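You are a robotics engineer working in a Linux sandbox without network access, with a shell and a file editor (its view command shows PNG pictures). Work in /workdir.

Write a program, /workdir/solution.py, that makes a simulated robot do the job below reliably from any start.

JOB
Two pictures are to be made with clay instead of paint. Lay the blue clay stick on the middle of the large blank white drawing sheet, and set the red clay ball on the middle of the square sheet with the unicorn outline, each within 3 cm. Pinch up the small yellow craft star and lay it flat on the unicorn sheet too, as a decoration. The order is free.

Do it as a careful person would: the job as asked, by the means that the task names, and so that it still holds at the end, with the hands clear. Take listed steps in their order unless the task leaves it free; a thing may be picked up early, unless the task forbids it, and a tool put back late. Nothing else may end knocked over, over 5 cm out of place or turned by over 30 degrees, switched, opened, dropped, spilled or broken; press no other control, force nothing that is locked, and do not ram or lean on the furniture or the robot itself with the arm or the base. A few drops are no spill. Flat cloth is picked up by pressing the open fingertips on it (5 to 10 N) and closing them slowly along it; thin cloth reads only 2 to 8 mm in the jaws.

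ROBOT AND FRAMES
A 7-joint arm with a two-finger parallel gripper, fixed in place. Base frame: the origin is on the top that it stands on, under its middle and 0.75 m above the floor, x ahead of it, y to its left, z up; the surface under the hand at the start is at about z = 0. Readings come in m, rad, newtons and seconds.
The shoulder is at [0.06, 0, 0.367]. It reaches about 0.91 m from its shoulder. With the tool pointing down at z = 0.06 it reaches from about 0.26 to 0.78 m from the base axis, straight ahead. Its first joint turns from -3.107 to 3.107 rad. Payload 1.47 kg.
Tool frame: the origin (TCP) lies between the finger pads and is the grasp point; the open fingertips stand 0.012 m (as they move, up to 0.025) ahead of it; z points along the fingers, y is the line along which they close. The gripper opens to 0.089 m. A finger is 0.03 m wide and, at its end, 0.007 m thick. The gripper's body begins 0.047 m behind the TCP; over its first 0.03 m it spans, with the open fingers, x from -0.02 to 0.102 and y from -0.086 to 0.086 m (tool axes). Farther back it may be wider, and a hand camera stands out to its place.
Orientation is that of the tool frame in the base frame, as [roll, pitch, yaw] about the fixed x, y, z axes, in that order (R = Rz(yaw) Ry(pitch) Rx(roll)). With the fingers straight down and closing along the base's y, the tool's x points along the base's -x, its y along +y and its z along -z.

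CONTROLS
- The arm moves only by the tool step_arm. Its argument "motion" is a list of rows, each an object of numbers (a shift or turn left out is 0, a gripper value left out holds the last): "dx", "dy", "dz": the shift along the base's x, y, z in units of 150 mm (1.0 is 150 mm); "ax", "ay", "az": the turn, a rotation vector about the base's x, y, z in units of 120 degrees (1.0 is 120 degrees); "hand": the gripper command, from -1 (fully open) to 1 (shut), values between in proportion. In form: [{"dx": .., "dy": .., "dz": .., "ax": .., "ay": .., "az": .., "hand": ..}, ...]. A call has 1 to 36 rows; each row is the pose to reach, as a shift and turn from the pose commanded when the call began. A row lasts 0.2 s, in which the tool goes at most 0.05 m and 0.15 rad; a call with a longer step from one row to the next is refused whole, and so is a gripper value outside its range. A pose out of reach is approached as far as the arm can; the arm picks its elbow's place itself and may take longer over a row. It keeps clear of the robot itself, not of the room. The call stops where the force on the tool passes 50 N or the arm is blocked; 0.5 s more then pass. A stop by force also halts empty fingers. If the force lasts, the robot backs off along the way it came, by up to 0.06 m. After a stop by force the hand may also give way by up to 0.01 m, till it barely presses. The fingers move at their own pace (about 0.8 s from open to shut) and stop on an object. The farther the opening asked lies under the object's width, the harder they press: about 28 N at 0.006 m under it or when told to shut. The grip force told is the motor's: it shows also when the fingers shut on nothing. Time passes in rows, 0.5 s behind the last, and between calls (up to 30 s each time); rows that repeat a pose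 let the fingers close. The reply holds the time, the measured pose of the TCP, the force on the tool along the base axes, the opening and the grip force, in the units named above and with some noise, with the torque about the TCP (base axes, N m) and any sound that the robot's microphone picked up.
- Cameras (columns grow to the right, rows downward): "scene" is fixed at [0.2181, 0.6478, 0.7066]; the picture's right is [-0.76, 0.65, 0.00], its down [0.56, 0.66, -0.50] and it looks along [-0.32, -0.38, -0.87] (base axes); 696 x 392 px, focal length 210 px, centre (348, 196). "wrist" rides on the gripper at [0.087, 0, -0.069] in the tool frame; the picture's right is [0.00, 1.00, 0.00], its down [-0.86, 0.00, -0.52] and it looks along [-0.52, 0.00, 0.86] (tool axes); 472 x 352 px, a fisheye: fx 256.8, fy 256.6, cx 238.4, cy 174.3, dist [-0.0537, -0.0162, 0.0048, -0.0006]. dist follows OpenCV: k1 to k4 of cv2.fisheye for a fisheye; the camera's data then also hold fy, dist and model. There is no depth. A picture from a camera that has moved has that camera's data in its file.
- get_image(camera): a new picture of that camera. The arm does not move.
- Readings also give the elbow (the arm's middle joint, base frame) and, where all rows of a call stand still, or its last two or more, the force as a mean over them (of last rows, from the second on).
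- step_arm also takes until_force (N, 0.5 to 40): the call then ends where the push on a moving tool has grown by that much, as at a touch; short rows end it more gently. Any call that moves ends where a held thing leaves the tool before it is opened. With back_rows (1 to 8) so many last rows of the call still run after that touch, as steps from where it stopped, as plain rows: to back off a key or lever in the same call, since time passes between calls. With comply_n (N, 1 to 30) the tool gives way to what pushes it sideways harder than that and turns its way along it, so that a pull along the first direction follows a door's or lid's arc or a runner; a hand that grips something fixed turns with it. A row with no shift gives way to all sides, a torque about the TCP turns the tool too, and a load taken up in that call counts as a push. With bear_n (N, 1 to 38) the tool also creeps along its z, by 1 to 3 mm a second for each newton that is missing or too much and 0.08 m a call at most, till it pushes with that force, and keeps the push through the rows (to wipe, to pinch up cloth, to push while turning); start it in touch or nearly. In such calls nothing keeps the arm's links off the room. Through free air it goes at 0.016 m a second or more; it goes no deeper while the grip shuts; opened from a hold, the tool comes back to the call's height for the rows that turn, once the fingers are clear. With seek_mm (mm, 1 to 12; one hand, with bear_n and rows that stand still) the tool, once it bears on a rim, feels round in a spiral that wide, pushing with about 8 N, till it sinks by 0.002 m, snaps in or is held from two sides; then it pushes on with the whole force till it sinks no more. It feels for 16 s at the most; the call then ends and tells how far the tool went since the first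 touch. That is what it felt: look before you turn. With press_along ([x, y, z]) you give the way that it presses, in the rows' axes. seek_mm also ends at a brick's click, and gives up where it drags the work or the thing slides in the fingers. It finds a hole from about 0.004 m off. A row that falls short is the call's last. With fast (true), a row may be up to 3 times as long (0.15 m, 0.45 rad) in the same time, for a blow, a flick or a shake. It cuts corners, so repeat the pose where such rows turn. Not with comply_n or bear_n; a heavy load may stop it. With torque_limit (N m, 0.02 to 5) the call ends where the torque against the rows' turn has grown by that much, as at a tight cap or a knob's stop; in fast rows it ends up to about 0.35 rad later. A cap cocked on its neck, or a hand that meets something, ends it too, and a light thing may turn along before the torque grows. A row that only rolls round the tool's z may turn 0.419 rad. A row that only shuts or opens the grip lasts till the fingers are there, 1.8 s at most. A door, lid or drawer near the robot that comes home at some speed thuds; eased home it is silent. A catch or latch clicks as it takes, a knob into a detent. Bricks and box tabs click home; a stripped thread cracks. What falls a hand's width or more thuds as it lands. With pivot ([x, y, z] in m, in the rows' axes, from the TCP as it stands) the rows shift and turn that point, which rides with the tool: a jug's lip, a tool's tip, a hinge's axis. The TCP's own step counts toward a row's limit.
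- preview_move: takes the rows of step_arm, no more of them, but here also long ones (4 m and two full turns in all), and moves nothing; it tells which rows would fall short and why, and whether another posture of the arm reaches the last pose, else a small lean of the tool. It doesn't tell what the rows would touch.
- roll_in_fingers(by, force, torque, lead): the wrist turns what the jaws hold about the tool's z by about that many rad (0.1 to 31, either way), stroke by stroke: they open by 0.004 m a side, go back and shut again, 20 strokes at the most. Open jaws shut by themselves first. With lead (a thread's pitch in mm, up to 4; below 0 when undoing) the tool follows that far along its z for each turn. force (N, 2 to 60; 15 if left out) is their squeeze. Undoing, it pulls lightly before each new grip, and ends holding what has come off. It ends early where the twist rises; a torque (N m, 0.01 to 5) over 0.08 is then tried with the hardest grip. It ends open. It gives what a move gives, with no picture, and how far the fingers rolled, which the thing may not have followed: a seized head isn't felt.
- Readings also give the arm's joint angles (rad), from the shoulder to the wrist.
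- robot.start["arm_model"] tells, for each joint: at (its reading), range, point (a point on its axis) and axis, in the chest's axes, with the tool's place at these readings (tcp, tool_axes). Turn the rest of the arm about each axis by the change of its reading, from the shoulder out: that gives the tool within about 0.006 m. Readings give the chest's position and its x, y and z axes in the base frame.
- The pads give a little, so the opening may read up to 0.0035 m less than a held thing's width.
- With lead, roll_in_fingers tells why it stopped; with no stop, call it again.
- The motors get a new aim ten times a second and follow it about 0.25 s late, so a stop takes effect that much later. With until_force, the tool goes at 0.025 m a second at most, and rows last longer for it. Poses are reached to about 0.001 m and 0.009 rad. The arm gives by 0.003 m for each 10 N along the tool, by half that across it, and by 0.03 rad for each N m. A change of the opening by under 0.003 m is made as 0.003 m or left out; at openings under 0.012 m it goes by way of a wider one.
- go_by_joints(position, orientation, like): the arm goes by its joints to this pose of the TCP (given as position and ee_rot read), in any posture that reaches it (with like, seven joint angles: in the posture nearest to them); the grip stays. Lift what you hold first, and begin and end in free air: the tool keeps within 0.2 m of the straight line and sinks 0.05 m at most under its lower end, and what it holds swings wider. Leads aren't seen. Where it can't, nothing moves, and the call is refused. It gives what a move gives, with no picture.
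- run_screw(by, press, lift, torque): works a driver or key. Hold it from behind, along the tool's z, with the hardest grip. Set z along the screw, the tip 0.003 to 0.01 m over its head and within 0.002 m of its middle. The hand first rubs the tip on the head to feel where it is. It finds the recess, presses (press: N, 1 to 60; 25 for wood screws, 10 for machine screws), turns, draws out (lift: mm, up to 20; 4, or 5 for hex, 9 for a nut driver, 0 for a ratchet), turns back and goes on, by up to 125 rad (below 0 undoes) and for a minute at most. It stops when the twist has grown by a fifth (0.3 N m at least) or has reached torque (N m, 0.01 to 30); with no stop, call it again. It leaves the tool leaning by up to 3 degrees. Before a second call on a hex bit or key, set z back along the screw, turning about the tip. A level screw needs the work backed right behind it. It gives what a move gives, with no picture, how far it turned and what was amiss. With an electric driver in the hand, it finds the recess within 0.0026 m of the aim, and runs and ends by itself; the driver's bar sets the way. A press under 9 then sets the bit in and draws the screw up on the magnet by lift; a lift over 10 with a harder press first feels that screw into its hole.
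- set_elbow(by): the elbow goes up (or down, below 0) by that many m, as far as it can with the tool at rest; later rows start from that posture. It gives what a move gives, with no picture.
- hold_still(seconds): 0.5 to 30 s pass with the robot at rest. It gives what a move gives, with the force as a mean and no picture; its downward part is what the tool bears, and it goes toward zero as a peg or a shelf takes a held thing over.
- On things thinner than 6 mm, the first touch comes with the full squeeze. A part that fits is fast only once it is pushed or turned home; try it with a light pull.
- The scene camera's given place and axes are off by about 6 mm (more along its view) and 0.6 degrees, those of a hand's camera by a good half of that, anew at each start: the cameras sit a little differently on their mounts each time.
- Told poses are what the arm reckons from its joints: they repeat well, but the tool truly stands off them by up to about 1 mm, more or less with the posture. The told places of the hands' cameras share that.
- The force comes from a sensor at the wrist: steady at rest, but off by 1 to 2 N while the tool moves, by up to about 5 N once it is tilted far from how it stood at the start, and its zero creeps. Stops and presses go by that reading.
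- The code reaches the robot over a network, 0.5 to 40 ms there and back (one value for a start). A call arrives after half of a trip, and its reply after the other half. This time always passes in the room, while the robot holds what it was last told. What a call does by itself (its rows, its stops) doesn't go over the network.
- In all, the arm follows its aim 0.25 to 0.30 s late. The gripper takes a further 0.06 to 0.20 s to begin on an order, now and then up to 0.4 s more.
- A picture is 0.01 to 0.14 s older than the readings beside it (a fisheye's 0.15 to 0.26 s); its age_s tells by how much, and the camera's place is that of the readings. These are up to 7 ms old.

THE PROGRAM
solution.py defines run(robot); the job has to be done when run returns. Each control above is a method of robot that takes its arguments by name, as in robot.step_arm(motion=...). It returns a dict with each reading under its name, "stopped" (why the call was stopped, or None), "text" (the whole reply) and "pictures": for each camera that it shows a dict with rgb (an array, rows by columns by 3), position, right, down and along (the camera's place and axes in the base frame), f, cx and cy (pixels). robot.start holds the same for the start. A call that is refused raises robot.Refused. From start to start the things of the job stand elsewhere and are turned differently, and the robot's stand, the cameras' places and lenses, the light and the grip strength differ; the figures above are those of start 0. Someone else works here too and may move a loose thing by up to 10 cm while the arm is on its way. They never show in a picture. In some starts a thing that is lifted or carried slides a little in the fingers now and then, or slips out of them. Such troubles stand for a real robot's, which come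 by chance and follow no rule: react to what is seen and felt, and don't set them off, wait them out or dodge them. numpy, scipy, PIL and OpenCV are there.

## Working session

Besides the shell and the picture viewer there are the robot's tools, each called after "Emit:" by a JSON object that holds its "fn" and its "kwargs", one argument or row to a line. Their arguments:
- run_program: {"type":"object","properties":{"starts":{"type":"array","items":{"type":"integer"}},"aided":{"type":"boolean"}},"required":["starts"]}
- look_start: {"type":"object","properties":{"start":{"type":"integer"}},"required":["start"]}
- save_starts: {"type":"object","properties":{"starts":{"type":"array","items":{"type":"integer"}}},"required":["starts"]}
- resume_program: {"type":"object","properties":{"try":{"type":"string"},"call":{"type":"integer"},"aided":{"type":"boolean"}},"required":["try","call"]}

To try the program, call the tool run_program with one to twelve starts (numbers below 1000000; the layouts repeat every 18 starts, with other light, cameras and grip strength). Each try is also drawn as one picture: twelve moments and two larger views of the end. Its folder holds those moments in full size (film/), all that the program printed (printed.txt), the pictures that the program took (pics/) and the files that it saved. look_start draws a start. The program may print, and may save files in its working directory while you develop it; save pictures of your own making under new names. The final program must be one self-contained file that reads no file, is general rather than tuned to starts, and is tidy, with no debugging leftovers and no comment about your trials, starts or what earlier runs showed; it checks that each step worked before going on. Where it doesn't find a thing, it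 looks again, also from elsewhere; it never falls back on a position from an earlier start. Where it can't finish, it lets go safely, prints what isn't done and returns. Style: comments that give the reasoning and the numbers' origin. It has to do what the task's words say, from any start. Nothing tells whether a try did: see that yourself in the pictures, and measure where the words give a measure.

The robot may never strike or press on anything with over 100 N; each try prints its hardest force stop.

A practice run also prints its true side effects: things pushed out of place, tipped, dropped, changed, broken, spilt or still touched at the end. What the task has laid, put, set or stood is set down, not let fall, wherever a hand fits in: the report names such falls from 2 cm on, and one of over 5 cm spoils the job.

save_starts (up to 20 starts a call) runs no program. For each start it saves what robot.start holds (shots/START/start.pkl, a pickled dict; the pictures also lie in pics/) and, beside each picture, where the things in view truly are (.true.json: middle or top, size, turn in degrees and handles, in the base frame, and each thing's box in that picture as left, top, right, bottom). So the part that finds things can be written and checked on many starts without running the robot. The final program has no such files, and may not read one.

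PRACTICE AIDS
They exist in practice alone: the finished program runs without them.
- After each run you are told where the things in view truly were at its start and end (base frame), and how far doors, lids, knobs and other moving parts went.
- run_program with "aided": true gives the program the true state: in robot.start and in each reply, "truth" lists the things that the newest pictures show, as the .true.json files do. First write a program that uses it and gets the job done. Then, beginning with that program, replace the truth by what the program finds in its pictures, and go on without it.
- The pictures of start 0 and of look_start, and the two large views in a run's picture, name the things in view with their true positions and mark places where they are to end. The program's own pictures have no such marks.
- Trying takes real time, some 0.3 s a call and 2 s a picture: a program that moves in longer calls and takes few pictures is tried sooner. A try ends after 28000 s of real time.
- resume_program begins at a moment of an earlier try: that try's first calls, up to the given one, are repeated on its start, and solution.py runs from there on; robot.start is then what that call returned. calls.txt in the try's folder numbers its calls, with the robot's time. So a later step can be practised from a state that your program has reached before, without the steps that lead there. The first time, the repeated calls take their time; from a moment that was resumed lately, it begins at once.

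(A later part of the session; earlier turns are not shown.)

View /workdir/runs/009_start1/film.png

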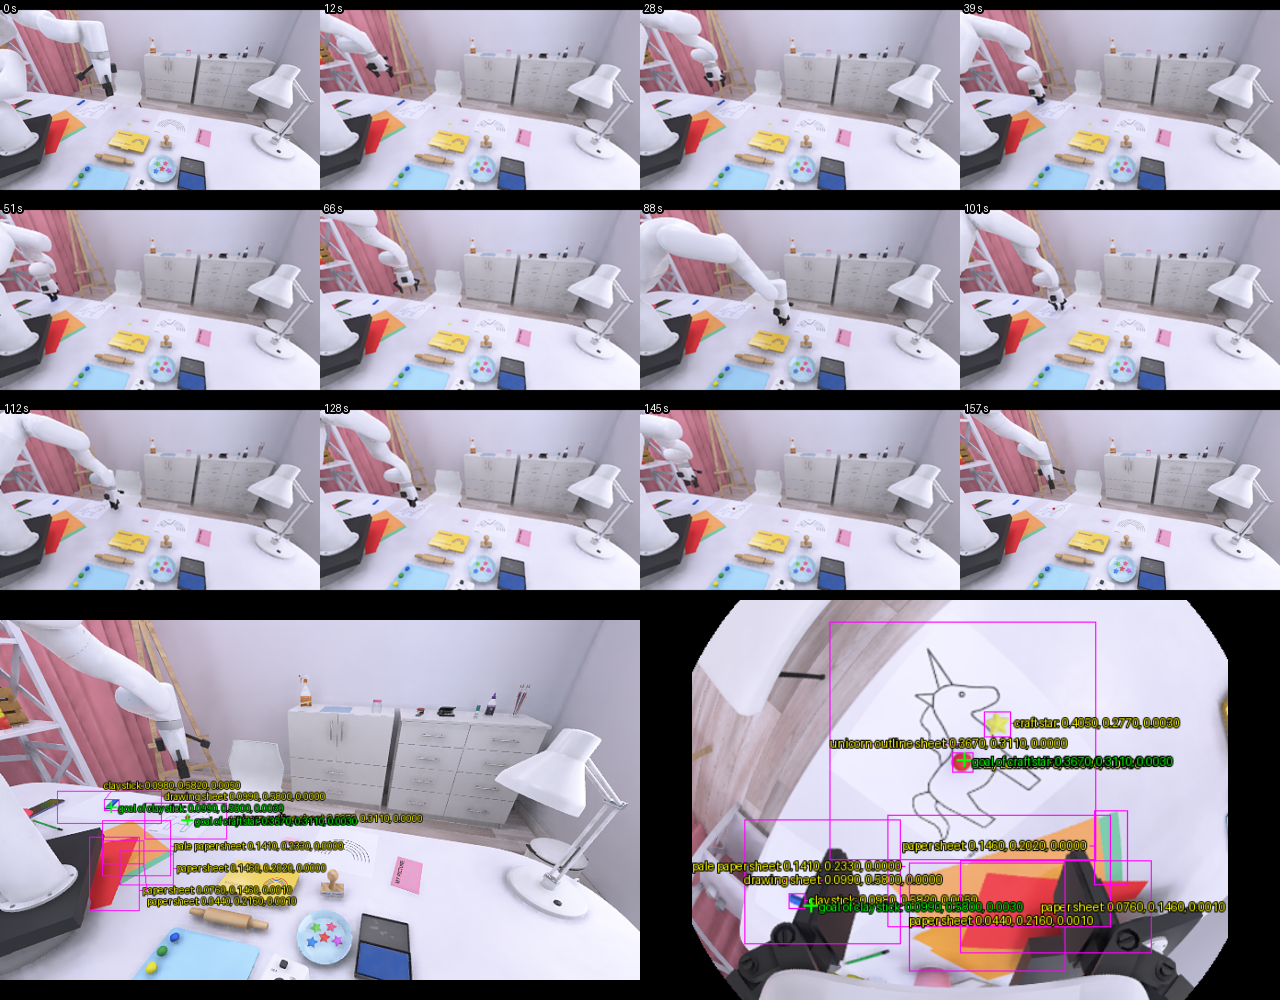

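Emit:
{"fn": "run_program", "kwargs": {
  "starts": [2,3,5,6,7,8,9,10]
}}

```text
start 2: the program ran to its end; ended at 158 s after 99 calls; force stops 0; side effects: none; picture: runs/010_start2/film.png
truly, at the start (base frame, m): clay stick middle [0.247, 0.502, 0.005]; drawing sheet middle [0.064, 0.616, 0.0], its own corners [[0.111, 0.44, 0.0], [0.245, 0.602, 0.0], [0.016, 0.791, 0.0], [-0.118, 0.629, 0.0]], 100% lying open; clay ball middle [0.473, 0.276, 0.008]; unicorn outline sheet middle [0.332, 0.347, 0.0], its own corners [[0.184, 0.339, 0.001], [0.34, 0.198, 0.0], [0.48, 0.354, 0.0], [0.324, 0.495, 0.0]], 100% lying open; craft star middle [0.547, 0.261, 0.003], turned 103.0 degrees; pale paper sheet middle [0.105, 0.268, 0.0], its own corners [[0.07, 0.09, 0.001], [0.262, 0.175, 0.001], [0.141, 0.447, 0.0], [-0.051, 0.361, 0.0]], 100% lying open; paper sheet middle [0.111, 0.237, 0.0], its own corners [[0.078, 0.058, 0.0], [0.269, 0.147, 0.0], [0.143, 0.416, 0.0], [-0.047, 0.328, 0.0]], 100% lying open; paper sheet middle [0.009, 0.251, 0.001], its own corners [[0.023, 0.07, 0.0], [0.185, 0.204, 0.001], [-0.006, 0.431, 0.008], [-0.167, 0.298, 0.001]], 100% lying open; pencil middle [-0.131, 0.559, 0.003], turned 130.0 degrees; artificial succulent middle [-0.171, 0.415, 0.087], turned -45.0 degrees; paper sheet middle [0.041, 0.181, 0.001], its own corners [[-0.088, 0.053, 0.0], [0.119, 0.017, 0.0], [0.169, 0.31, 0.001], [-0.038, 0.345, 0.001]], 100% lying open; paper sheet middle [-0.053, 0.223, 0.0], its own corners [[-0.047, 0.041, 0.0], [0.121, 0.168, 0.001], [-0.059, 0.404, 0.0], [-0.226, 0.278, 0.0]], 100% lying open; water glass middle [-0.272, 0.561, 0.066], turned -45.0 degrees
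truly, at the end (base frame, m): clay stick middle [0.063, 0.618, 0.005]; drawing sheet middle [0.064, 0.617, 0.0], its own corners [[0.111, 0.441, 0.0], [0.245, 0.603, 0.0], [0.016, 0.792, 0.0], [-0.118, 0.631, 0.0]], 100% lying open; clay ball middle [0.331, 0.343, 0.008]; unicorn outline sheet middle [0.333, 0.348, 0.0], its own corners [[0.185, 0.341, 0.001], [0.34, 0.2, 0.0], [0.482, 0.355, 0.0], [0.327, 0.496, 0.0]], 100% lying open; craft star middle [0.368, 0.313, 0.003], turned 119.0 degrees; pale paper sheet middle [0.105, 0.268, 0.0], its own corners [[0.07, 0.09, 0.001], [0.262, 0.175, 0.001], [0.141, 0.447, 0.0], [-0.051, 0.361, 0.0]], 100% lying open; paper sheet middle [0.111, 0.237, 0.0], its own corners [[0.078, 0.058, 0.0], [0.269, 0.147, 0.0], [0.143, 0.416, 0.0], [-0.047, 0.328, 0.0]], 100% lying open; paper sheet middle [0.041, 0.181, 0.001], its own corners [[-0.088, 0.053, 0.0], [0.119, 0.017, 0.0], [0.169, 0.31, 0.001], [-0.038, 0.345, 0.001]], 100% lying open; paper sheet middle [0.009, 0.251, 0.001], its own corners [[0.023, 0.07, 0.0], [0.185, 0.204, 0.001], [-0.006, 0.431, 0.008], [-0.167, 0.298, 0.001]], 100% lying open
truly, parts that move: pencil tin lid turns from 0 (shut) to 115 (open) degrees: -0 at the start, -0 to -0 on the way, -0 at the end
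DEBUG sheet drawing sheet 2 [0.064 0.618] [0.93 0.33 0.52 0.92] 2.52 1.05 False
DEBUG down blue clay stick [0.2483 0.5025 0.0246] [array([-0.0001, -0.0002])]
DEBUG grip 0.0204 0.0194 0.0195 1.7
DEBUG carry True None 0.0195 1.8 [1.415, 0.703, -0.202, 1.937, 0.265, 0.532, 0.152]
DEBUG carry True None 0.0195 1.5 [1.67, 0.901, -0.126, 1.539, 0.15, 0.714, 0.248]
DEBUG set [0.0632 0.6178 0.0264] [0.3, 0.1, 0.6] 1.5 stopped in row 11: the force on the tool changed by as much as was asked; the commanded pose now lies on the row's line, as far along as the tool got
DEBUG sheet unicorn sheet 2 [0.332 0.346] [0.78 0.97 1.   0.99] 3.15 1.17 True
DEBUG down yellow craft star [0.5478 0.2601 0.0245] [array([0.0008, 0.0015])]
DEBUG star 0.0244 15.5 [0.0, -0.2, 2.9]
DEBUG carry True None 0.0244 15.5 [0.761, 0.752, -0.278, 1.861, 0.344, 0.578, -0.29]
DEBUG carry True None 0.0244 15.9 [1.012, 0.501, -0.185, 2.327, 0.278, 0.337, -0.229]
DEBUG set [0.3691 0.3131 0.026 ] [0.2, 0.0, 0.6] 15.8 stopped in row 11: the force on the tool changed by as much as was asked; the commanded pose now lies on the row's line, as far along as the tool got
DEBUG down red clay ball [0.4755 0.2774 0.0245] [array([-0.0003, -0.0002])]
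DEBUG grip 0.0181 0.0176 0.0182 0.5
DEBUG grip 0.0181 0.0171 0.0168 3.2
DEBUG carry True None 0.0168 3.1 [0.873, 0.628, -0.264, 2.098, 0.356, 0.456, -0.192]
DEBUG carry True None 0.0168 3.6 [1.124, 0.501, -0.182, 2.332, 0.272, 0.326, -0.098]
DEBUG set [0.3319 0.3467 0.0263] [0.1, -0.1, 0.6] 2.9 stopped in row 11: the force on the tool changed by as much as was asked; the commanded pose now lies on the row's line, as far along as the tool got
DEBUG sheet drawing sheet 2 [0.062 0.62 ] [0.95 0.22 0.57 0.91] 2.42 1.12 False
DEBUG sheet unicorn sheet 2 [0.334 0.348] [0.8  0.92 1.   0.99] 3.13 1.11 True
Done: the blue clay stick is on the drawing sheet.
Done: the yellow craft star is on the unicorn sheet.
Done: the red clay ball is on the unicorn sheet.

start 3: the program ran to its end; ended at 153 s after 99 calls; force stops 0; side effects: none; picture: runs/010_start3/film.png
truly, at the start (base frame, m): clay stick middle [0.177, 0.502, 0.005]; drawing sheet middle [-0.007, 0.616, 0.0], its own corners [[0.041, 0.44, 0.0], [0.175, 0.602, 0.0], [-0.054, 0.791, 0.0], [-0.188, 0.629, 0.0]], 100% lying open; clay ball middle [0.403, 0.276, 0.008]; unicorn outline sheet middle [0.262, 0.346, 0.0], its own corners [[0.113, 0.339, 0.001], [0.269, 0.198, 0.0], [0.41, 0.354, 0.0], [0.254, 0.495, 0.0]], 100% lying open; craft star middle [0.57, 0.061, 0.003], turned 62.0 degrees; eraser middle [0.552, 0.014, 0.006], turned -45.0 degrees; pencil tin lid middle [0.397, -0.112, 0.017], turned to -0.0 degrees (shut 0.0, open 115.0); pencil tin middle [0.4, -0.11, 0.008], turned -45.0 degrees; rainbow outline sheet middle [0.689, -0.103, 0.0], its own corners [[0.541, -0.097, 0.0], [0.684, -0.251, 0.0], [0.838, -0.108, 0.0], [0.695, 0.046, 0.0]], 100% lying open; rubber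 stamp middle [0.559, -0.233, 0.039], turned -35.0 degrees; small rolling pin middle [0.298, -0.183, 0.015], turned -42.0 degrees
truly, at the end (base frame, m): clay stick middle [-0.008, 0.617, 0.005]; drawing sheet middle [-0.007, 0.616, 0.0], its own corners [[0.041, 0.441, 0.0], [0.174, 0.603, 0.0], [-0.055, 0.792, 0.0], [-0.188, 0.63, 0.0]], 100% lying open; clay ball middle [0.261, 0.344, 0.008]; unicorn outline sheet middle [0.262, 0.348, 0.0], its own corners [[0.114, 0.34, 0.001], [0.27, 0.2, 0.0], [0.41, 0.356, 0.0], [0.254, 0.496, 0.0]], 100% lying open; craft star middle [0.3, 0.311, 0.003], turned 102.0 degrees; pale paper sheet middle [0.035, 0.268, 0.0], its own corners [[-0.001, 0.09, 0.001], [0.191, 0.175, 0.001], [0.07, 0.447, 0.0], [-0.122, 0.361, 0.0]], 100% lying open; paper sheet middle [0.04, 0.237, 0.0], its own corners [[0.008, 0.058, 0.0], [0.198, 0.147, 0.0], [0.073, 0.416, 0.0], [-0.118, 0.328, 0.0]], 100% lying open; paper sheet middle [-0.03, 0.181, 0.001], its own corners [[-0.158, 0.053, 0.0], [0.049, 0.017, 0.0], [0.099, 0.31, 0.001], [-0.108, 0.345, 0.001]], 100% lying open; paper sheet middle [-0.062, 0.251, 0.001], its own corners [[-0.048, 0.07, 0.0], [0.114, 0.204, 0.001], [-0.076, 0.431, 0.008], [-0.237, 0.298, 0.001]], 100% lying open
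truly, parts that move: pencil tin lid turns from 0 (shut) to 115 (open) degrees: -0 at the start, -0 to -0 on the way, -0 at the end
DEBUG sheet drawing sheet 2 [-0.008  0.616] [0.92 0.48 0.47 0.83] 2.55 0.9 False
DEBUG down blue clay stick [0.1766 0.5014 0.0246] [array([0.0007, 0.0005])]
DEBUG grip 0.0204 0.0194 0.0196 1.4
DEBUG carry True None 0.0196 1.9 [1.077, 0.661, 0.251, 2.033, -0.325, 0.485, 0.689]
DEBUG carry True None 0.0196 1.4 [1.417, 0.937, 0.328, 1.517, -0.387, 0.756, 0.679]
DEBUG set [-0.008   0.6158  0.0262] [-0.1, -0.1, 0.6] 1.2 stopped in row 11: the force on the tool changed by as much as was asked; the commanded pose now lies on the row's line, as far along as the tool got
DEBUG sheet unicorn sheet 2 [0.262 0.346] [0.78 0.7  0.99 0.99] 2.99 1.2 True
DEBUG down yellow craft star [0.5715 0.0617 0.0244] [array([0.0007, 0.0013])]
DEBUG star 0.0243 17.5 [-0.3, -0.1, 2.9]
DEBUG carry True None 0.0243 17.9 [0.017, 0.642, 0.096, 2.039, -0.127, 0.471, -0.255]
DEBUG carry True None 0.0243 17.5 [0.634, 0.426, 0.22, 2.492, -0.38, 0.25, 0.044]
DEBUG set [0.2987 0.3125 0.0261] [-0.1, -0.1, 1.3] 18.2 stopped in row 11: the force on the tool changed by as much as was asked; the commanded pose now lies on the row's line, as far along as the tool got
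DEBUG down red clay ball [0.4036 0.2768 0.0246] [array([0.0009, 0.0004])]
DEBUG grip 0.0186 0.0181 0.0184 1.2
DEBUG grip 0.0186 0.0176 0.0181 2.0
DEBUG carry True None 0.0181 1.4 [0.494, 0.499, 0.154, 2.332, -0.229, 0.318, 0.241]
DEBUG carry True None 0.0181 1.6 [0.785, 0.435, 0.201, 2.471, -0.342, 0.258, 0.379]
DEBUG set [0.262  0.3453 0.0262] [0.1, 0.0, 0.7] 1.6 stopped in row 11: the force on the tool changed by as much as was asked; the commanded pose now lies on the row's line, as far along as the tool got
DEBUG sheet drawing sheet 2 [-0.008  0.616] [0.9  0.42 0.49 0.75] 2.44 1.12 False
DEBUG sheet unicorn sheet 2 [0.264 0.348] [0.79 0.97 0.99 1.  ] 3.15 1.47 True
Done: the blue clay stick is on the drawing sheet.
Done: the yellow craft star is on the unicorn sheet.
Done: the red clay ball is on the unicorn sheet.

start 5: the program ran to its end; ended at 169 s after 119 calls; force stops 0; side effects: star yellow doesn't lie flat; picture: runs/010_start5/film.png
truly, at the start (base frame, m): clay stick middle [0.247, 0.502, 0.005]; drawing sheet middle [0.064, 0.616, 0.0], its own corners [[0.111, 0.44, 0.0], [0.245, 0.602, 0.0], [0.016, 0.791, 0.0], [-0.118, 0.629, 0.0]], 100% lying open; clay ball middle [0.473, 0.276, 0.008]; unicorn outline sheet middle [0.332, 0.347, 0.0], its own corners [[0.184, 0.339, 0.001], [0.34, 0.198, 0.0], [0.48, 0.354, 0.0], [0.324, 0.495, 0.0]], 100% lying open; craft star middle [0.46, 0.09, 0.003], turned 104.0 degrees; pencil tin lid middle [0.468, -0.112, 0.017], turned to -0.0 degrees (shut 0.0, open 115.0); pencil tin middle [0.47, -0.109, 0.008], turned -45.0 degrees; small rolling pin middle [0.369, -0.183, 0.015], turned -42.0 degrees; eraser middle [0.622, 0.014, 0.006], turned -45.0 degrees; rubber stamp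 middle [0.629, -0.233, 0.039], turned -35.0 degrees; clay ball middle [0.255, -0.168, 0.012]; sharpener switch middle [0.43, -0.386, 0.102], slid to 0.0 (shut 0.0, open 0.012); clay ball middle [0.231, -0.189, 0.013]; craft star middle [0.541, -0.304, 0.007], turned 29.0 degrees; modelling board middle [0.283, -0.262, 0.003], turned -43.0 degrees; craft star middle [0.516, -0.328, 0.007], turned 66.0 degrees
truly, at the end (base frame, m): clay stick middle [0.063, 0.618, 0.005]; drawing sheet middle [0.064, 0.616, 0.0], its own corners [[0.112, 0.44, 0.0], [0.245, 0.602, 0.0], [0.016, 0.791, 0.0], [-0.118, 0.629, 0.0]], 100% lying open; clay ball middle [0.332, 0.345, 0.008]; unicorn outline sheet middle [0.336, 0.342, 0.0], its own corners [[0.188, 0.334, 0.001], [0.344, 0.194, 0.0], [0.484, 0.35, 0.0], [0.328, 0.49, 0.0]], 100% lying open; craft star middle [0.371, 0.317, 0.003], turned -5.0 degrees; pale paper sheet middle [0.105, 0.268, 0.0], its own corners [[0.07, 0.09, 0.001], [0.262, 0.175, 0.001], [0.141, 0.447, 0.0], [-0.051, 0.361, 0.0]], 100% lying open; paper sheet middle [0.111, 0.237, 0.0], its own corners [[0.078, 0.058, 0.0], [0.269, 0.147, 0.0], [0.143, 0.416, 0.0], [-0.047, 0.328, 0.0]], 100% lying open; paper sheet middle [0.041, 0.181, 0.001], its own corners [[-0.088, 0.053, 0.0], [0.119, 0.017, 0.0], [0.169, 0.31, 0.001], [-0.038, 0.345, 0.001]], 100% lying open; paper sheet middle [0.009, 0.251, 0.001], its own corners [[0.023, 0.07, 0.0], [0.185, 0.204, 0.001], [-0.006, 0.431, 0.008], [-0.167, 0.298, 0.001]], 100% lying open
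truly, parts that move: pencil tin lid turns from 0 (shut) to 115 (open) degrees: -0 at the start, -0 to -0 on the way, -0 at the end; sharpener switch slides from 0 (shut) to 12 (open) mm: 0 at the start, 0 to 0 on the way, 0 at the end
DEBUG sheet drawing sheet 2 [0.064 0.618] [0.86 0.32 0.53 0.85] 2.45 0.84 False
DEBUG down blue clay stick [0.2477 0.5022 0.0245] [array([-0.0005,  0.0003])]
DEBUG grip 0.0205 0.019 0.0195 2.0
DEBUG carry True None 0.0195 2.6 [0.859, 0.728, 0.354, 1.937, -0.452, 0.552, 0.651]
DEBUG carry True None 0.0195 2.0 [1.23, 0.955, 0.419, 1.525, -0.503, 0.771, 0.642]
DEBUG set [0.0632 0.6174 0.0262] [-0.1, 0.3, 0.6] 2.1 stopped in row 11: the force on the tool changed by as much as was asked; the commanded pose now lies on the row's line, as far along as the tool got
DEBUG sheet unicorn sheet 2 [0.332 0.348] [0.78 0.99 0.99 0.99] 3.15 1.16 True
DEBUG down yellow craft star [0.4958 0.1707 0.0246] [array([0.0002, 0.0001])]
DEBUG star 0.0243 17.1 [-0.3, -0.3, 2.7]
DEBUG carry True None 0.0243 18.4 [0.195, 0.552, 0.155, 2.225, -0.22, 0.377, -0.052]
DEBUG carry False stopped in row 8: the held thing left the tool; the commanded pose is now the measured one 0.0144 0.1 [0.438, 0.518, 0.208, 2.302, -0.311, 0.344, 0.052]
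The yellow craft star slipped out; looking for it.
DEBUG down yellow craft star [0.4    0.2753 0.0255] [array([ 0.0011, -0.0002])]
DEBUG star 0.0248 18.6 [-0.6, 0.4, 2.5]
DEBUG carry True None 0.0248 18.3 [0.501, 0.496, 0.148, 2.337, -0.223, 0.321, 0.412]
DEBUG carry True None 0.0248 18.4 [0.595, 0.504, 0.164, 2.327, -0.257, 0.326, 0.45]
DEBUG set [0.3702 0.3153 0.0264] [0.4, 0.2, 0.1] 18.2 stopped in row 11: the force on the tool changed by as much as was asked; the commanded pose now lies on the row's line, as far along as the tool got
DEBUG down red clay ball [0.4746 0.2775 0.0246] [array([0.0002, 0.0002])]
DEBUG grip 0.0185 0.018 0.0179 0.7
DEBUG grip 0.0185 0.0175 0.0179 1.9
DEBUG carry True None 0.0179 1.5 [0.435, 0.613, 0.143, 2.103, -0.211, 0.436, 0.204]
DEBUG carry True None 0.0179 1.7 [0.67, 0.506, 0.199, 2.323, -0.304, 0.333, 0.323]
DEBUG set [0.3327 0.3479 0.0261] [-0.1, 0.2, 0.2] 1.4 stopped in row 11: the force on the tool changed by as much as was asked; the commanded pose now lies on the row's line, as far along as the tool got
DEBUG sheet drawing sheet 2 [0.064 0.618] [0.87 0.26 0.51 0.86] 2.34 1.07 False
DEBUG sheet unicorn sheet 2 [0.336 0.344] [0.77 0.97 0.99 0.99] 3.14 1.14 True
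Done: the blue clay stick is on the drawing sheet.
Done: the yellow craft star is on the unicorn sheet.
Done: the red clay ball is on the unicorn sheet.

start 6: the program ran to its end; ended at 165 s after 112 calls; force stops 0; side effects: none; picture: runs/010_start6/film.png
truly, at the start (base frame, m): clay stick middle [0.212, 0.467, 0.005]; drawing sheet middle [0.028, 0.58, 0.0], its own corners [[0.076, 0.405, 0.0], [0.21, 0.567, 0.0], [-0.019, 0.756, 0.0], [-0.153, 0.594, 0.0]], 100% lying open; clay ball middle [0.438, 0.241, 0.008]; unicorn outline sheet middle [0.297, 0.311, 0.0], its own corners [[0.149, 0.303, 0.001], [0.305, 0.163, 0.0], [0.445, 0.319, 0.0], [0.289, 0.46, 0.0]], 100% lying open; craft star middle [0.353, 0.014, 0.003], turned -156.0 degrees; pale paper sheet middle [0.07, 0.233, 0.0], its own corners [[0.034, 0.055, 0.001], [0.226, 0.14, 0.001], [0.105, 0.411, 0.0], [-0.086, 0.326, 0.0]], 100% lying open; paper sheet middle [0.076, 0.202, 0.0], its own corners [[0.043, 0.023, 0.0], [0.233, 0.112, 0.0], [0.108, 0.381, 0.0], [-0.082, 0.292, 0.0]], 100% lying open; paper sheet middle [0.006, 0.146, 0.001], its own corners [[-0.123, 0.017, 0.0], [0.084, -0.018, 0.0], [0.134, 0.274, 0.001], [-0.073, 0.31, 0.001]], 100% lying open; paper sheet middle [-0.026, 0.216, 0.001], its own corners [[-0.013, 0.034, 0.0], [0.149, 0.168, 0.001], [-0.041, 0.395, 0.008], [-0.202, 0.263, 0.001]], 100% lying open; paper sheet middle [-0.088, 0.187, 0.0], its own corners [[-0.082, 0.006, 0.0], [0.085, 0.132, 0.001], [-0.094, 0.369, 0.0], [-0.261, 0.242, 0.0]], 100% lying open
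truly, at the end (base frame, m): clay stick middle [0.026, 0.582, 0.005]; drawing sheet middle [0.028, 0.581, 0.0], its own corners [[0.076, 0.405, 0.0], [0.21, 0.567, 0.0], [-0.019, 0.756, 0.0], [-0.153, 0.594, 0.0]], 100% lying open; clay ball middle [0.295, 0.309, 0.008]; unicorn outline sheet middle [0.297, 0.312, 0.0], its own corners [[0.148, 0.303, 0.001], [0.306, 0.164, 0.0], [0.445, 0.322, 0.0], [0.287, 0.46, 0.0]], 100% lying open; craft star middle [0.294, 0.261, 0.003], turned -119.0 degrees; pale paper sheet middle [0.07, 0.233, 0.0], its own corners [[0.034, 0.055, 0.001], [0.226, 0.14, 0.001], [0.105, 0.411, 0.0], [-0.086, 0.326, 0.0]], 100% lying open; paper sheet middle [0.076, 0.202, 0.0], its own corners [[0.043, 0.023, 0.0], [0.233, 0.112, 0.0], [0.108, 0.381, 0.0], [-0.082, 0.292, 0.0]], 100% lying open; paper sheet middle [0.006, 0.146, 0.001], its own corners [[-0.123, 0.017, 0.0], [0.084, -0.018, 0.0], [0.134, 0.274, 0.001], [-0.073, 0.31, 0.001]], 100% lying open; paper sheet middle [-0.026, 0.216, 0.001], its own corners [[-0.012, 0.034, 0.0], [0.149, 0.168, 0.001], [-0.041, 0.395, 0.008], [-0.202, 0.263, 0.001]], 100% lying open
truly, parts that move: pencil tin lid turns from 0 (shut) to 115 (open) degrees: -0 at the start, -0 to -0 on the way, -0 at the end
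DEBUG sheet drawing sheet 2 [0.026 0.582] [0.85 0.39 0.44 0.74] 2.37 0.93 False
DEBUG down blue clay stick [0.2108 0.4667 0.0243] [array([0.0015, 0.0003])]
DEBUG grip 0.0203 0.0193 0.0194 0.8
DEBUG grip 0.0203 0.0188 0.0194 1.5
DEBUG carry True None 0.0194 2.1 [1.129, 0.593, 0.117, 2.135, -0.157, 0.426, 0.501]
DEBUG carry True None 0.0194 2.0 [1.438, 0.813, 0.209, 1.721, -0.255, 0.637, 0.546]
DEBUG set [0.026  0.5819 0.0262] [0.1, 0.3, 0.4] 2.3 stopped in row 11: the force on the tool changed by as much as was asked; the commanded pose now lies on the row's line, as far along as the tool got
DEBUG sheet unicorn sheet 2 [0.296 0.312] [0.76 0.89 0.98 1.  ] 3.09 1.1 True
DEBUG down yellow craft star [0.3559 0.0131 0.0245] [array([ 0.0009, -0.0008])]
DEBUG star 0.0245 19.0 [-0.7, 0.6, 3.5]
DEBUG carry True None 0.0245 19.4 [0.251, 0.267, -0.099, 2.817, 0.429, 0.063, -0.077]
DEBUG carry False stopped in row 8: the held thing left the tool; the commanded pose is now the measured one 0.0194 0.0 [0.637, 0.304, -0.115, 2.738, 0.295, 0.112, 0.089]
The yellow craft star slipped out; looking for it.
DEBUG down yellow craft star [0.3598 0.0889 0.0246] [array([ 0.0004, -0.0005])]
DEBUG star 0.0245 18.5 [-0.5, 0.7, 3.7]
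DEBUG carry True None 0.0245 18.7 [0.574, 0.291, -0.173, 2.763, 0.449, 0.103, -0.005]
DEBUG carry True None 0.0245 18.4 [1.031, 0.353, -0.14, 2.632, 0.253, 0.171, 0.208]
DEBUG set [0.2979 0.2625 0.0262] [-0.3, 0.4, 1.0] 18.7 stopped in row 11: the force on the tool changed by as much as was asked; the commanded pose now lies on the row's line, as far along as the tool got
DEBUG down red clay ball [0.4395 0.2417 0.0245] [array([0.0008, 0.0004])]
DEBUG grip 0.0178 0.018 0.018 1.7
DEBUG carry True None 0.018 1.3 [0.831, 0.527, -0.223, 2.288, 0.304, 0.354, -0.15]
DEBUG carry True None 0.018 1.6 [1.098, 0.414, -0.134, 2.506, 0.213, 0.234, -0.042]
DEBUG set [0.2956 0.3115 0.0261] [-0.3, 0.2, 1.6] 1.2 stopped in row 11: the force on the tool changed by as much as was asked; the commanded pose now lies on the row's line, as far along as the tool got
DEBUG sheet drawing sheet 2 [0.026 0.582] [0.85 0.38 0.43 0.76] 2.31 1.11 False
DEBUG sheet unicorn sheet 2 [0.294 0.314] [0.76 0.88 1.   0.99] 3.09 1.03 True
Done: the blue clay stick is on the drawing sheet.
Done: the yellow craft star is on the unicorn sheet.
Done: the red clay ball is on the unicorn sheet.

start 7: the program ran to its end; ended at 158 s after 99 calls; force stops 0; side effects: none; picture: runs/010_start7/film.png
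truly, at the start (base frame, m): clay stick middle [0.247, 0.502, 0.005]; drawing sheet middle [0.064, 0.616, 0.0], its own corners [[0.112, 0.44, 0.0], [0.245, 0.602, 0.0], [0.016, 0.791, 0.0], [-0.117, 0.629, 0.0]], 100% lying open; clay ball middle [0.473, 0.276, 0.008]; unicorn outline sheet middle [0.332, 0.346, 0.0], its own corners [[0.184, 0.339, 0.001], [0.34, 0.198, 0.0], [0.481, 0.354, 0.0], [0.325, 0.495, 0.0]], 100% lying open; craft star middle [0.543, 0.045, 0.003], turned -25.0 degrees; pale paper sheet middle [0.105, 0.268, 0.0], its own corners [[0.07, 0.09, 0.001], [0.262, 0.175, 0.001], [0.141, 0.447, 0.0], [-0.051, 0.361, 0.0]], 100% lying open; paper sheet middle [0.111, 0.237, 0.0], its own corners [[0.079, 0.058, 0.0], [0.269, 0.147, 0.0], [0.143, 0.416, 0.0], [-0.047, 0.328, 0.0]], 100% lying open; paper sheet middle [0.009, 0.251, 0.001], its own corners [[0.023, 0.07, 0.0], [0.185, 0.204, 0.001], [-0.005, 0.431, 0.008], [-0.167, 0.298, 0.001]], 100% lying open; paper sheet middle [0.041, 0.181, 0.001], its own corners [[-0.088, 0.053, 0.0], [0.119, 0.017, 0.0], [0.17, 0.31, 0.001], [-0.037, 0.345, 0.001]], 100% lying open
truly, at the end (base frame, m): clay stick middle [0.063, 0.619, 0.005]; drawing sheet middle [0.064, 0.616, 0.0], its own corners [[0.112, 0.44, 0.0], [0.245, 0.603, 0.0], [0.016, 0.791, 0.0], [-0.118, 0.629, 0.0]], 100% lying open; clay ball middle [0.333, 0.348, 0.008]; unicorn outline sheet middle [0.332, 0.346, 0.0], its own corners [[0.184, 0.339, 0.001], [0.339, 0.197, 0.0], [0.48, 0.353, 0.0], [0.325, 0.494, 0.0]], 100% lying open; craft star middle [0.369, 0.312, 0.003], turned 11.0 degrees; pale paper sheet middle [0.105, 0.268, 0.0], its own corners [[0.07, 0.09, 0.001], [0.262, 0.175, 0.001], [0.141, 0.447,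 0.0], [-0.051, 0.361, 0.0]], 100% lying open; paper sheet middle [0.111, 0.237, 0.0], its own corners [[0.079, 0.058, 0.0], [0.269, 0.147, 0.0], [0.143, 0.416, 0.0], [-0.047, 0.328, 0.0]], 100% lying open; paper sheet middle [0.041, 0.181, 0.001], its own corners [[-0.088, 0.053, 0.0], [0.119, 0.017, 0.0], [0.17, 0.31, 0.001], [-0.037, 0.345, 0.001]], 100% lying open; paper sheet middle [0.009, 0.251, 0.001], its own corners [[0.023, 0.07, 0.0], [0.185, 0.204, 0.001], [-0.005, 0.431, 0.008], [-0.167, 0.298, 0.001]], 100% lying open
truly, parts that move: pencil tin lid turns from 0 (shut) to 115 (open) degrees: -0 at the start, -0 to -0 on the way, -0 at the end
DEBUG sheet drawing sheet 2 [0.064 0.62 ] [0.9  0.27 0.46 0.88] 2.4 0.93 False
DEBUG down blue clay stick [0.249  0.5031 0.0251] [array([-0.0005, -0.0003])]
DEBUG grip 0.0205 0.019 0.0197 1.7
DEBUG carry True None 0.0197 1.7 [1.33, 0.691, -0.115, 1.948, 0.138, 0.508, 0.251]
DEBUG carry True None 0.0197 1.5 [1.578, 0.904, -0.014, 1.525, 0.01, 0.714, 0.332]
DEBUG set [0.0634 0.6202 0.0267] [0.2, -0.2, 0.7] 1.8 stopped in row 11: the force on the tool changed by as much as was asked; the commanded pose now lies on the row's line, as far along as the tool got
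DEBUG sheet unicorn sheet 2 [0.334 0.35 ] [0.77 0.97 0.99 1.  ] 3.14 1.17 True
DEBUG down yellow craft star [0.5468 0.046  0.0248] [array([0.0009, 0.0004])]
DEBUG star 0.0245 19.6 [-0.5, -0.1, 2.8]
DEBUG carry True None 0.0245 19.9 [0.394, 0.613, -0.274, 2.133, 0.363, 0.44, -0.36]
DEBUG carry True None 0.0245 19.7 [0.955, 0.506, -0.136, 2.318, 0.192, 0.33, -0.166]
DEBUG set [0.3715 0.317  0.0267] [-0.1, 0.1, 0.6] 19.6 stopped in row 11: the force on the tool changed by as much as was asked; the commanded pose now lies on the row's line, as far along as the tool got
DEBUG down red clay ball [0.4752 0.2763 0.0249] [array([0.0011, 0.0014])]
DEBUG grip 0.0183 0.0183 0.0184 0.8
DEBUG grip 0.0183 0.0178 0.0173 3.1
DEBUG carry True None 0.0167 2.8 [0.805, 0.62, -0.199, 2.103, 0.262, 0.44, -0.126]
DEBUG carry True None 0.0167 3.2 [1.054, 0.504, -0.124, 2.318, 0.169, 0.326, -0.028]
DEBUG set [0.3346 0.3509 0.0268] [-0.4, 0.1, 0.8] 2.7 stopped in row 11: the force on the tool changed by as much as was asked; the commanded pose now lies on the row's line, as far along as the tool got
DEBUG sheet drawing sheet 2 [0.064 0.62 ] [0.91 0.3  0.5  0.85] 2.37 1.02 False
DEBUG sheet unicorn sheet 2 [0.332 0.348] [0.76 0.98 1.   0.99] 3.14 1.27 True
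Done: the blue clay stick is on the drawing sheet.
Done: the yellow craft star is on the unicorn sheet.
Done: the red clay ball is on the unicorn sheet.

start 8: the program ran to its end; ended at 151 s after 104 calls; force stops 0; side effects: none; picture: runs/010_start8/film.png
truly, at the start (base frame, m): clay stick middle [0.283, 0.467, 0.005]; drawing sheet middle [0.099, 0.58, 0.0], its own corners [[0.147, 0.405, 0.0], [0.281, 0.567, 0.0], [0.051, 0.756, 0.0], [-0.082, 0.594, 0.0]], 100% lying open; clay ball middle [0.509, 0.241, 0.008]; unicorn outline sheet middle [0.368, 0.311, 0.0], its own corners [[0.219, 0.303, 0.001], [0.375, 0.163, 0.0], [0.516, 0.319, 0.0], [0.36, 0.46, 0.0]], 100% lying open; craft star middle [0.515, 0.062, 0.003], turned -52.0 degrees; paper sheet middle [0.146, 0.202, 0.0], its own corners [[0.114, 0.023, 0.0], [0.304, 0.112, 0.0], [0.179, 0.381, 0.0], [-0.012, 0.292, 0.0]], 100% lying open; eraser middle [0.658, -0.021, 0.006], turned -45.0 degrees; pale paper sheet middle [0.141, 0.233, 0.0], its own corners [[0.105, 0.055, 0.001], [0.297, 0.14, 0.001], [0.176, 0.411, 0.0], [-0.016, 0.326, 0.0]], 100% lying open
truly, at the end (base frame, m): clay stick middle [0.098, 0.582, 0.005]; drawing sheet middle [0.099, 0.58, 0.0], its own corners [[0.147, 0.405, 0.0], [0.281, 0.567, 0.0], [0.051, 0.756, 0.0], [-0.082, 0.594, 0.0]], 100% lying open; clay ball middle [0.368, 0.312, 0.009]; unicorn outline sheet middle [0.369, 0.312, 0.0], its own corners [[0.22, 0.303, 0.001], [0.377, 0.163, 0.0], [0.517, 0.32, 0.0], [0.36, 0.46, 0.0]], 100% lying open; craft star middle [0.402, 0.277, 0.003], turned -30.0 degrees; pale paper sheet middle [0.141, 0.233, 0.0], its own corners [[0.105, 0.055, 0.001], [0.297, 0.14, 0.001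], [0.176, 0.411, 0.0], [-0.016, 0.326, 0.0]], 100% lying open; paper sheet middle [0.146, 0.202, 0.0], its own corners [[0.114, 0.023, 0.0], [0.304, 0.112, 0.0], [0.179, 0.381, 0.0], [-0.012, 0.292, 0.0]], 100% lying open; paper sheet middle [0.076, 0.146, 0.001], its own corners [[-0.052, 0.017, 0.0], [0.155, -0.018, 0.0], [0.205, 0.274, 0.001], [-0.002, 0.31, 0.001]], 100% lying open; paper sheet middle [0.044, 0.216, 0.001], its own corners [[0.058, 0.034, 0.0], [0.22, 0.168, 0.001], [0.03, 0.395, 0.008], [-0.131, 0.263, 0.001]], 100% lying open
truly, parts that move: pencil tin lid turns from 0 (shut) to 115 (open) degrees: -0 at the start, -0 to -0 on the way, -0 at the end
DEBUG sheet drawing sheet 2 [0.098 0.582] [0.98 0.24 0.54 0.91] 2.48 0.85 False
DEBUG down blue clay stick [0.2826 0.4663 0.0244] [array([0.0001, 0.0006])]
DEBUG grip 0.0204 0.0189 0.0197 2.3
DEBUG carry True None 0.0197 1.8 [0.962, 0.651, 0.154, 2.035, -0.206, 0.466, 0.401]
DEBUG carry True None 0.0197 1.8 [1.283, 0.82, 0.246, 1.719, -0.3, 0.641, 0.449]
DEBUG set [0.0983 0.5823 0.0261] [0.2, 0.1, 0.5] 2.2 stopped in row 11: the force on the tool changed by as much as was asked; the commanded pose now lies on the row's line, as far along as the tool got
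DEBUG sheet unicorn sheet 2 [0.368 0.312] [0.79 0.96 1.   0.99] 3.14 1.1 True
DEBUG down yellow craft star [0.5572 0.1159 0.0244] [array([0.0006, 0.0011])]
DEBUG star 0.0244 20.1 [-0.5, 0.0, 3.1]
DEBUG carry True None 0.0244 21.1 [0.255, 0.627, -0.023, 2.065, 0.033, 0.447, -0.113]
DEBUG carry True None 0.0244 20.6 [0.599, 0.499, 0.068, 2.325, -0.091, 0.318, 0.031]
DEBUG set [0.4046 0.2782 0.0263] [-0.1, -0.3, 0.2] 21.0 stopped in row 11: the force on the tool changed by as much as was asked; the commanded pose now lies on the row's line, as far along as the tool got
DEBUG down red clay ball [0.5096 0.2418 0.0241] [array([0.0012, 0.0001])]
DEBUG grip 0.0186 0.0171 0.0168 3.7
DEBUG carry True None 0.0165 3.8 [0.473, 0.63, 0.019, 2.058, -0.026, 0.457, 0.066]
DEBUG carry True None 0.0165 3.4 [0.7, 0.489, 0.077, 2.342, -0.115, 0.312, 0.169]
DEBUG set [0.3683 0.3131 0.0261] [0.3, -0.1, 0.7] 3.6 stopped in row 11: the force on the tool changed by as much as was asked; the commanded pose now lies on the row's line, as far along as the tool got
DEBUG sheet drawing sheet 2 [0.1  0.58] [0.96 0.29 0.55 0.93] 2.45 0.99 False
DEBUG sheet unicorn sheet 2 [0.37 0.31] [0.78 0.91 1.   0.99] 3.11 1.17 True
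Done: the blue clay stick is on the drawing sheet.
Done: the yellow craft star is on the unicorn sheet.
Done: the red clay ball is on the unicorn sheet.

start 9: the program ran to its end; ended at 958 s after 547 calls; force stops 2, the hardest at 50 N; side effects: succulent tipped; rolling pin was pushed out of place; succulent was pushed out of place; peach sheet was pushed out of place; unicorn sheet was pushed out of place; clay ball green was pushed out of place; picture: runs/010_start9/film.png
truly, at the start (base frame, m): clay stick middle [0.247, 0.431, 0.005]; drawing sheet middle [0.064, 0.545, 0.0], its own corners [[0.111, 0.369, 0.0], [0.245, 0.531, 0.0], [0.016, 0.72, 0.0], [-0.118, 0.558, 0.0]], 100% lying open; clay ball middle [0.473, 0.206, 0.008]; unicorn outline sheet middle [0.332, 0.276, 0.0], its own corners [[0.184, 0.268, 0.001], [0.34, 0.128, 0.0], [0.481, 0.284, 0.0], [0.324, 0.424, 0.0]], 100% lying open; craft star middle [0.364, 0.083, 0.003], turned -127.0 degrees; eraser middle [0.622, -0.056, 0.006], turned -45.0 degrees; pencil tin lid middle [0.468, -0.183, 0.017], turned to -0.0 degrees (shut 0.0, open 115.0); pencil tin middle [0.47, -0.18, 0.008], turned -45.0 degrees; small rolling pin middle [0.369, -0.253, 0.015], turned -42.0 degrees; clay ball middle [0.255, -0.239, 0.012]; rubber stamp middle [0.629, -0.304, 0.039], turned -35.0 degrees; clay ball middle [0.231, -0.26, 0.013]; rainbow outline sheet middle [0.76, -0.173, 0.0], its own corners [[0.612, -0.168, 0.0], [0.755, -0.321, 0.0], [0.909, -0.178, 0.0], [0.765, -0.025, 0.0]], 100% lying open
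truly, at the end (base frame, m): clay stick middle [0.066, 0.547, 0.005]; drawing sheet middle [0.066, 0.545, 0.0], its own corners [[0.149, 0.384, 0.0], [0.246, 0.57, 0.0], [-0.017, 0.707, 0.0], [-0.114, 0.521, 0.0]], 100% lying open; clay ball middle [0.427, 0.052, 0.008]; unicorn outline sheet middle [0.424, 0.04, 0.002], its own corners [[0.294, -0.031, 0.006], [0.495, -0.09, 0.001], [0.555, 0.112, 0.0], [0.353, 0.171, 0.0]], 100% lying open; pencil middle [-0.118, 0.494, 0.003], turned 143.0 degrees; paper sheet middle [-0.033, 0.144, 0.0], its own corners [[-0.138, -0.005, 0.0], [0.072, -0.005, 0.001], [0.072, 0.292, 0.0], [-0.138, 0.292, 0.0]], 100% lying open; water glass middle [-0.272, 0.49, 0.066], turned -45.0 degrees; paper sheet middle [0.033, 0.129, 0.001], its own corners [[-0.066, -0.024, 0.0], [0.144, -0.015, 0.001], [0.13, 0.281, 0.008], [-0.079, 0.273, 0.001]], 100% lying open; pale paper sheet middle [0.122, 0.079, 0.0], its own corners [[-0.022, -0.031, 0.0], [0.178, -0.094, 0.0], [0.267, 0.19, 0.0], [0.066, 0.252, 0.0]], 100% lying open; paper sheet middle [0.109, 0.074, 0.0], its own corners [[-0.01, -0.063, 0.0], [0.199, -0.084, 0.0], [0.228, 0.211, 0.0], [0.019, 0.232, 0.0]], 100% lying open; paper sheet middle [0.016, 0.054, 0.001], its own corners [[-0.164, 0.029, 0.0], [-0.021, -0.124, 0.0], [0.196, 0.079, 0.001], [0.053, 0.232, 0.001]], 100% lying open; mobile phone middle [-0.189, 0.65, 0.004], turned 52.0 degrees; paint box middle [-0.304, 0.254, 0.008], turned -43.0 degrees
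truly, parts that move: pencil tin lid turns from 0 (shut) to 115 (open) degrees: -0 at the start, -0 to -0 on the way, -0 at the end; sharpener switch slides from 0 (shut) to 12 (open) mm: 0 at the start, 0 to 0 on the way, 0 at the end; shavings drawer slides from 0 (shut) to 45 (open) mm: 0 at the start, 0 to 0 on the way, 0 at the end
as far along as the tool got
DEBUG sheet drawing sheet 2 [0.064 0.548] [0.67 0.24 0.51 0.85] 2.18 0.85 False
DEBUG sheet unicorn sheet 2 [0.324 0.266] [0.74 0.99 0.86 0.9 ] 3.01 1.19 True
The yellow craft star was not found.
DEBUG sheet drawing sheet 2 [0.066 0.546] [0.64 0.46 0.5  0.79] 2.32 0.93 False
DEBUG sheet unicorn sheet 2 [0.352 0.248] [0.54 0.74 0.77 0.33] 1.49 0.15 True
DEBUG sheet unicorn sheet 3 [0.352 0.248] [0.55 0.74 0.81 0.33] 1.63 0.2 True
DEBUG sheet unicorn sheet 4 [0.354 0.248] [0.7  0.76 0.85 0.34] 1.85 0.34 True
The yellow craft star is not where the hand went; looking again.
DEBUG down yellow craft star [ 0.4095 -0.0235  0.0257] [array([0.002 , 0.0003])]
DEBUG star 0.018 0.6 [-0.5, 0.4, 3.8]
No hold on the yellow craft star; trying again.
DEBUG down yellow craft star [ 0.411  -0.0267  0.0257] [array([0.0068, 0.0008])]
DEBUG star 0.0235 0.0 [0.3, 0.1, 0.3]
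No hold on the yellow craft star; trying again.
The yellow craft star was not found.
DEBUG sheet drawing sheet 2 [0.066 0.548] [0.61 0.45 0.48 0.86] 2.32 1.03 False
DEBUG sheet unicorn sheet 2 [0.422 0.044] [-0.    0.82  0.13  0.89] 1.11 0.15 True
DEBUG sheet unicorn sheet 3 [0.424 0.044] [0.1  0.53 0.54 0.92] 2.07 0.66 True
DEBUG sheet unicorn sheet 4 [0.424 0.042] [0.04 0.87 0.57 1.  ] 2.24 0.84 True
DEBUG sheet unicorn sheet 5 [0.424 0.042] [0.   0.97 0.68 1.  ] 2.28 0.83 True
DEBUG sheet unicorn sheet 6 [0.424 0.04 ] [-0.01  0.95  0.71  1.  ] 2.26 0.81 True
DEBUG sheet unicorn sheet 7 [0.424 0.04 ] [0.04 0.97 0.71 1.  ] 2.37 0.97 True
DEBUG sheet unicorn sheet 8 [0.426 0.04 ] [0.05 0.98 0.68 0.99] 2.37 0.97 True
The yellow craft star was not found.
DEBUG sheet drawing sheet 2 [0.066 0.548] [0.72 0.37 0.49 0.84] 2.32 0.98 False
DEBUG sheet unicorn sheet 2 [0.426 0.04 ] [0.05 1.   0.65 0.89] 2.31 0.81 True
DEBUG sheet unicorn sheet 3 [0.426 0.04 ] [0.06 0.99 0.65 0.89] 2.33 0.79 True
DEBUG sheet unicorn sheet 4 [0.426 0.042] [0.07 0.99 0.64 0.93] 2.37 0.87 True
DEBUG sheet unicorn sheet 5 [0.424 0.042] [0.08 1.   0.7  0.92] 2.41 0.92 True
DEBUG sheet unicorn sheet 6 [0.424 0.042] [0.08 1.   0.74 0.99] 2.47 0.96 True
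DEBUG sheet unicorn sheet 7 [0.424 0.042] [0.09 1.   0.74 0.96] 2.46 1.0 True
DEBUG sheet unicorn sheet 8 [0.424 0.042] [0.09 1.   0.74 0.95] 2.46 1.01 True
The yellow craft star was not found.
Done: the blue clay stick is on the drawing sheet.
Not done: the yellow craft star was not seen in place on the unicorn sheet.
Done: the red clay ball is on the unicorn sheet.

start 10: the program ran to its end; ended at 152 s after 100 calls; force stops 0; side effects: none; picture: runs/010_start10/film.png
truly, at the start (base frame, m): clay stick middle [0.283, 0.467, 0.005]; drawing sheet middle [0.099, 0.58, 0.0], its own corners [[0.147, 0.405, 0.0], [0.281, 0.567, 0.0], [0.051, 0.756, 0.0], [-0.082, 0.594, 0.0]], 100% lying open; clay ball middle [0.509, 0.241, 0.008]; unicorn outline sheet middle [0.368, 0.311, 0.0], its own corners [[0.219, 0.303, 0.001], [0.375, 0.163, 0.0], [0.516, 0.319, 0.0], [0.36, 0.46, 0.0]], 100% lying open; craft star middle [0.44, 0.196, 0.003], turned 179.0 degrees; pale paper sheet middle [0.141, 0.233, 0.0], its own corners [[0.105, 0.055, 0.001], [0.297, 0.14, 0.001], [0.176, 0.411, 0.0], [-0.016, 0.326, 0.0]], 100% lying open; paper sheet middle [0.146, 0.202, 0.0], its own corners [[0.114, 0.023, 0.0], [0.304, 0.112, 0.0], [0.179, 0.381, 0.0], [-0.012, 0.292, 0.0]], 100% lying open; paper sheet middle [0.044, 0.216, 0.001], its own corners [[0.058, 0.034, 0.0], [0.22, 0.168, 0.001], [0.03, 0.395, 0.008], [-0.131, 0.263, 0.001]], 100% lying open; artificial succulent middle [-0.135, 0.38, 0.087], turned -45.0 degrees; pencil middle [-0.096, 0.523, 0.003], turned 130.0 degrees; paper sheet middle [0.076, 0.146, 0.001], its own corners [[-0.052, 0.017, 0.0], [0.155, -0.018, 0.0], [0.205, 0.274, 0.001], [-0.002, 0.31, 0.001]], 100%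 lying open; paper sheet middle [-0.017, 0.187, 0.0], its own corners [[-0.011, 0.006, 0.0], [0.156, 0.132, 0.001], [-0.023, 0.369, 0.0], [-0.191, 0.242, 0.0]], 100% lying open
truly, at the end (base frame, m): clay stick middle [0.098, 0.582, 0.005]; drawing sheet middle [0.099, 0.58, 0.0], its own corners [[0.147, 0.405, 0.0], [0.281, 0.567, 0.0], [0.052, 0.756, 0.0], [-0.082, 0.594, 0.0]], 100% lying open; clay ball middle [0.368, 0.308, 0.008]; unicorn outline sheet middle [0.368, 0.312, 0.0], its own corners [[0.22, 0.305, 0.001], [0.376, 0.164, 0.0], [0.517, 0.319, 0.0], [0.361, 0.46, 0.0]], 100% lying open; craft star middle [0.403, 0.278, 0.003], turned -170.0 degrees; pale paper sheet middle [0.141, 0.233, 0.0], its own corners [[0.105, 0.055, 0.001], [0.297, 0.14, 0.001], [0.176, 0.411, 0.0], [-0.016, 0.326, 0.0]], 100% lying open; paper sheet middle [0.146, 0.202, 0.0], its own corners [[0.114, 0.023, 0.0], [0.304, 0.112, 0.0], [0.179, 0.381, 0.0], [-0.012, 0.292, 0.0]], 100% lying open; paper sheet middle [0.076, 0.146, 0.001], its own corners [[-0.052, 0.017, 0.0], [0.155, -0.018, 0.0], [0.205, 0.274, 0.001], [-0.002, 0.31, 0.001]], 100% lying open; paper sheet middle [0.044, 0.216, 0.001], its own corners [[0.058, 0.034, 0.0], [0.22, 0.168, 0.001], [0.03, 0.395, 0.008], [-0.131, 0.263, 0.001]], 100% lying open
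truly, parts that move: pencil tin lid turns from 0 (shut) to 115 (open) degrees: -0 at the start, -0 to -0 on the way, -0 at the end
DEBUG sheet drawing sheet 2 [0.098 0.582] [0.81 0.22 0.52 0.89] 2.34 0.92 False
DEBUG down blue clay stick [0.283  0.4673 0.0249] [array([0.0003, 0.0003])]
DEBUG grip 0.0204 0.0199 0.0194 1.2
DEBUG grip 0.0204 0.0189 0.0194 2.4
DEBUG carry True None 0.0194 2.6 [1.288, 0.654, -0.155, 2.025, 0.213, 0.475, 0.103]
DEBUG carry True None 0.0194 2.8 [1.557, 0.803, -0.054, 1.724, 0.068, 0.618, 0.213]
DEBUG set [0.0977 0.5824 0.0266] [-0.1, -0.2, 0.5] 2.6 stopped in row 11: the force on the tool changed by as much as was asked; the commanded pose now lies on the row's line, as far along as the tool got
DEBUG sheet unicorn sheet 2 [0.368 0.312] [0.78 0.95 0.99 0.99] 3.13 0.94 True
DEBUG down yellow craft star [0.4427 0.1969 0.0248] [array([ 0.0006, -0.0002])]
DEBUG star 0.0245 17.6 [0.2, -0.5, -0.1]
DEBUG carry True None 0.0245 17.7 [0.763, 0.49, -0.237, 2.363, 0.365, 0.316, -0.405]
DEBUG carry True None 0.0245 18.0 [0.909, 0.51, -0.194, 2.318, 0.291, 0.333, -0.33]
DEBUG set [0.4059 0.2778 0.0264] [0.2, -0.1, 0.3] 18.0 stopped in row 11: the force on the tool changed by as much as was asked; the commanded pose now lies on the row's line, as far along as the tool got
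DEBUG down red clay ball [0.5101 0.2426 0.025 ] [array([ 0.001 , -0.0001])]
DEBUG grip 0.0184 0.0189 0.0184 0.1
DEBUG grip 0.0184 0.0169 0.0176 2.3
DEBUG carry True None 0.0176 2.2 [0.766, 0.656, -0.26, 2.046, 0.349, 0.48, -0.197]
DEBUG carry True None 0.0176 2.3 [1.011, 0.501, -0.182, 2.337, 0.272, 0.323, -0.113]
DEBUG set [0.3682 0.3107 0.0266] [-0.1, -0.3, 0.1] 1.9 stopped in row 11: the force on the tool changed by as much as was asked; the commanded pose now lies on the row's line, as far along as the tool got
DEBUG sheet drawing sheet 2 [0.1  0.58] [0.84 0.26 0.54 0.89] 2.35 0.97 False
DEBUG sheet unicorn sheet 2 [0.37  0.314] [0.77 0.96 1.   0.99] 3.14 1.01 True
Done: the blue clay stick is on the drawing sheet.
Done: the yellow craft star is on the unicorn sheet.
Done: the red clay ball is on the unicorn sheet.
```

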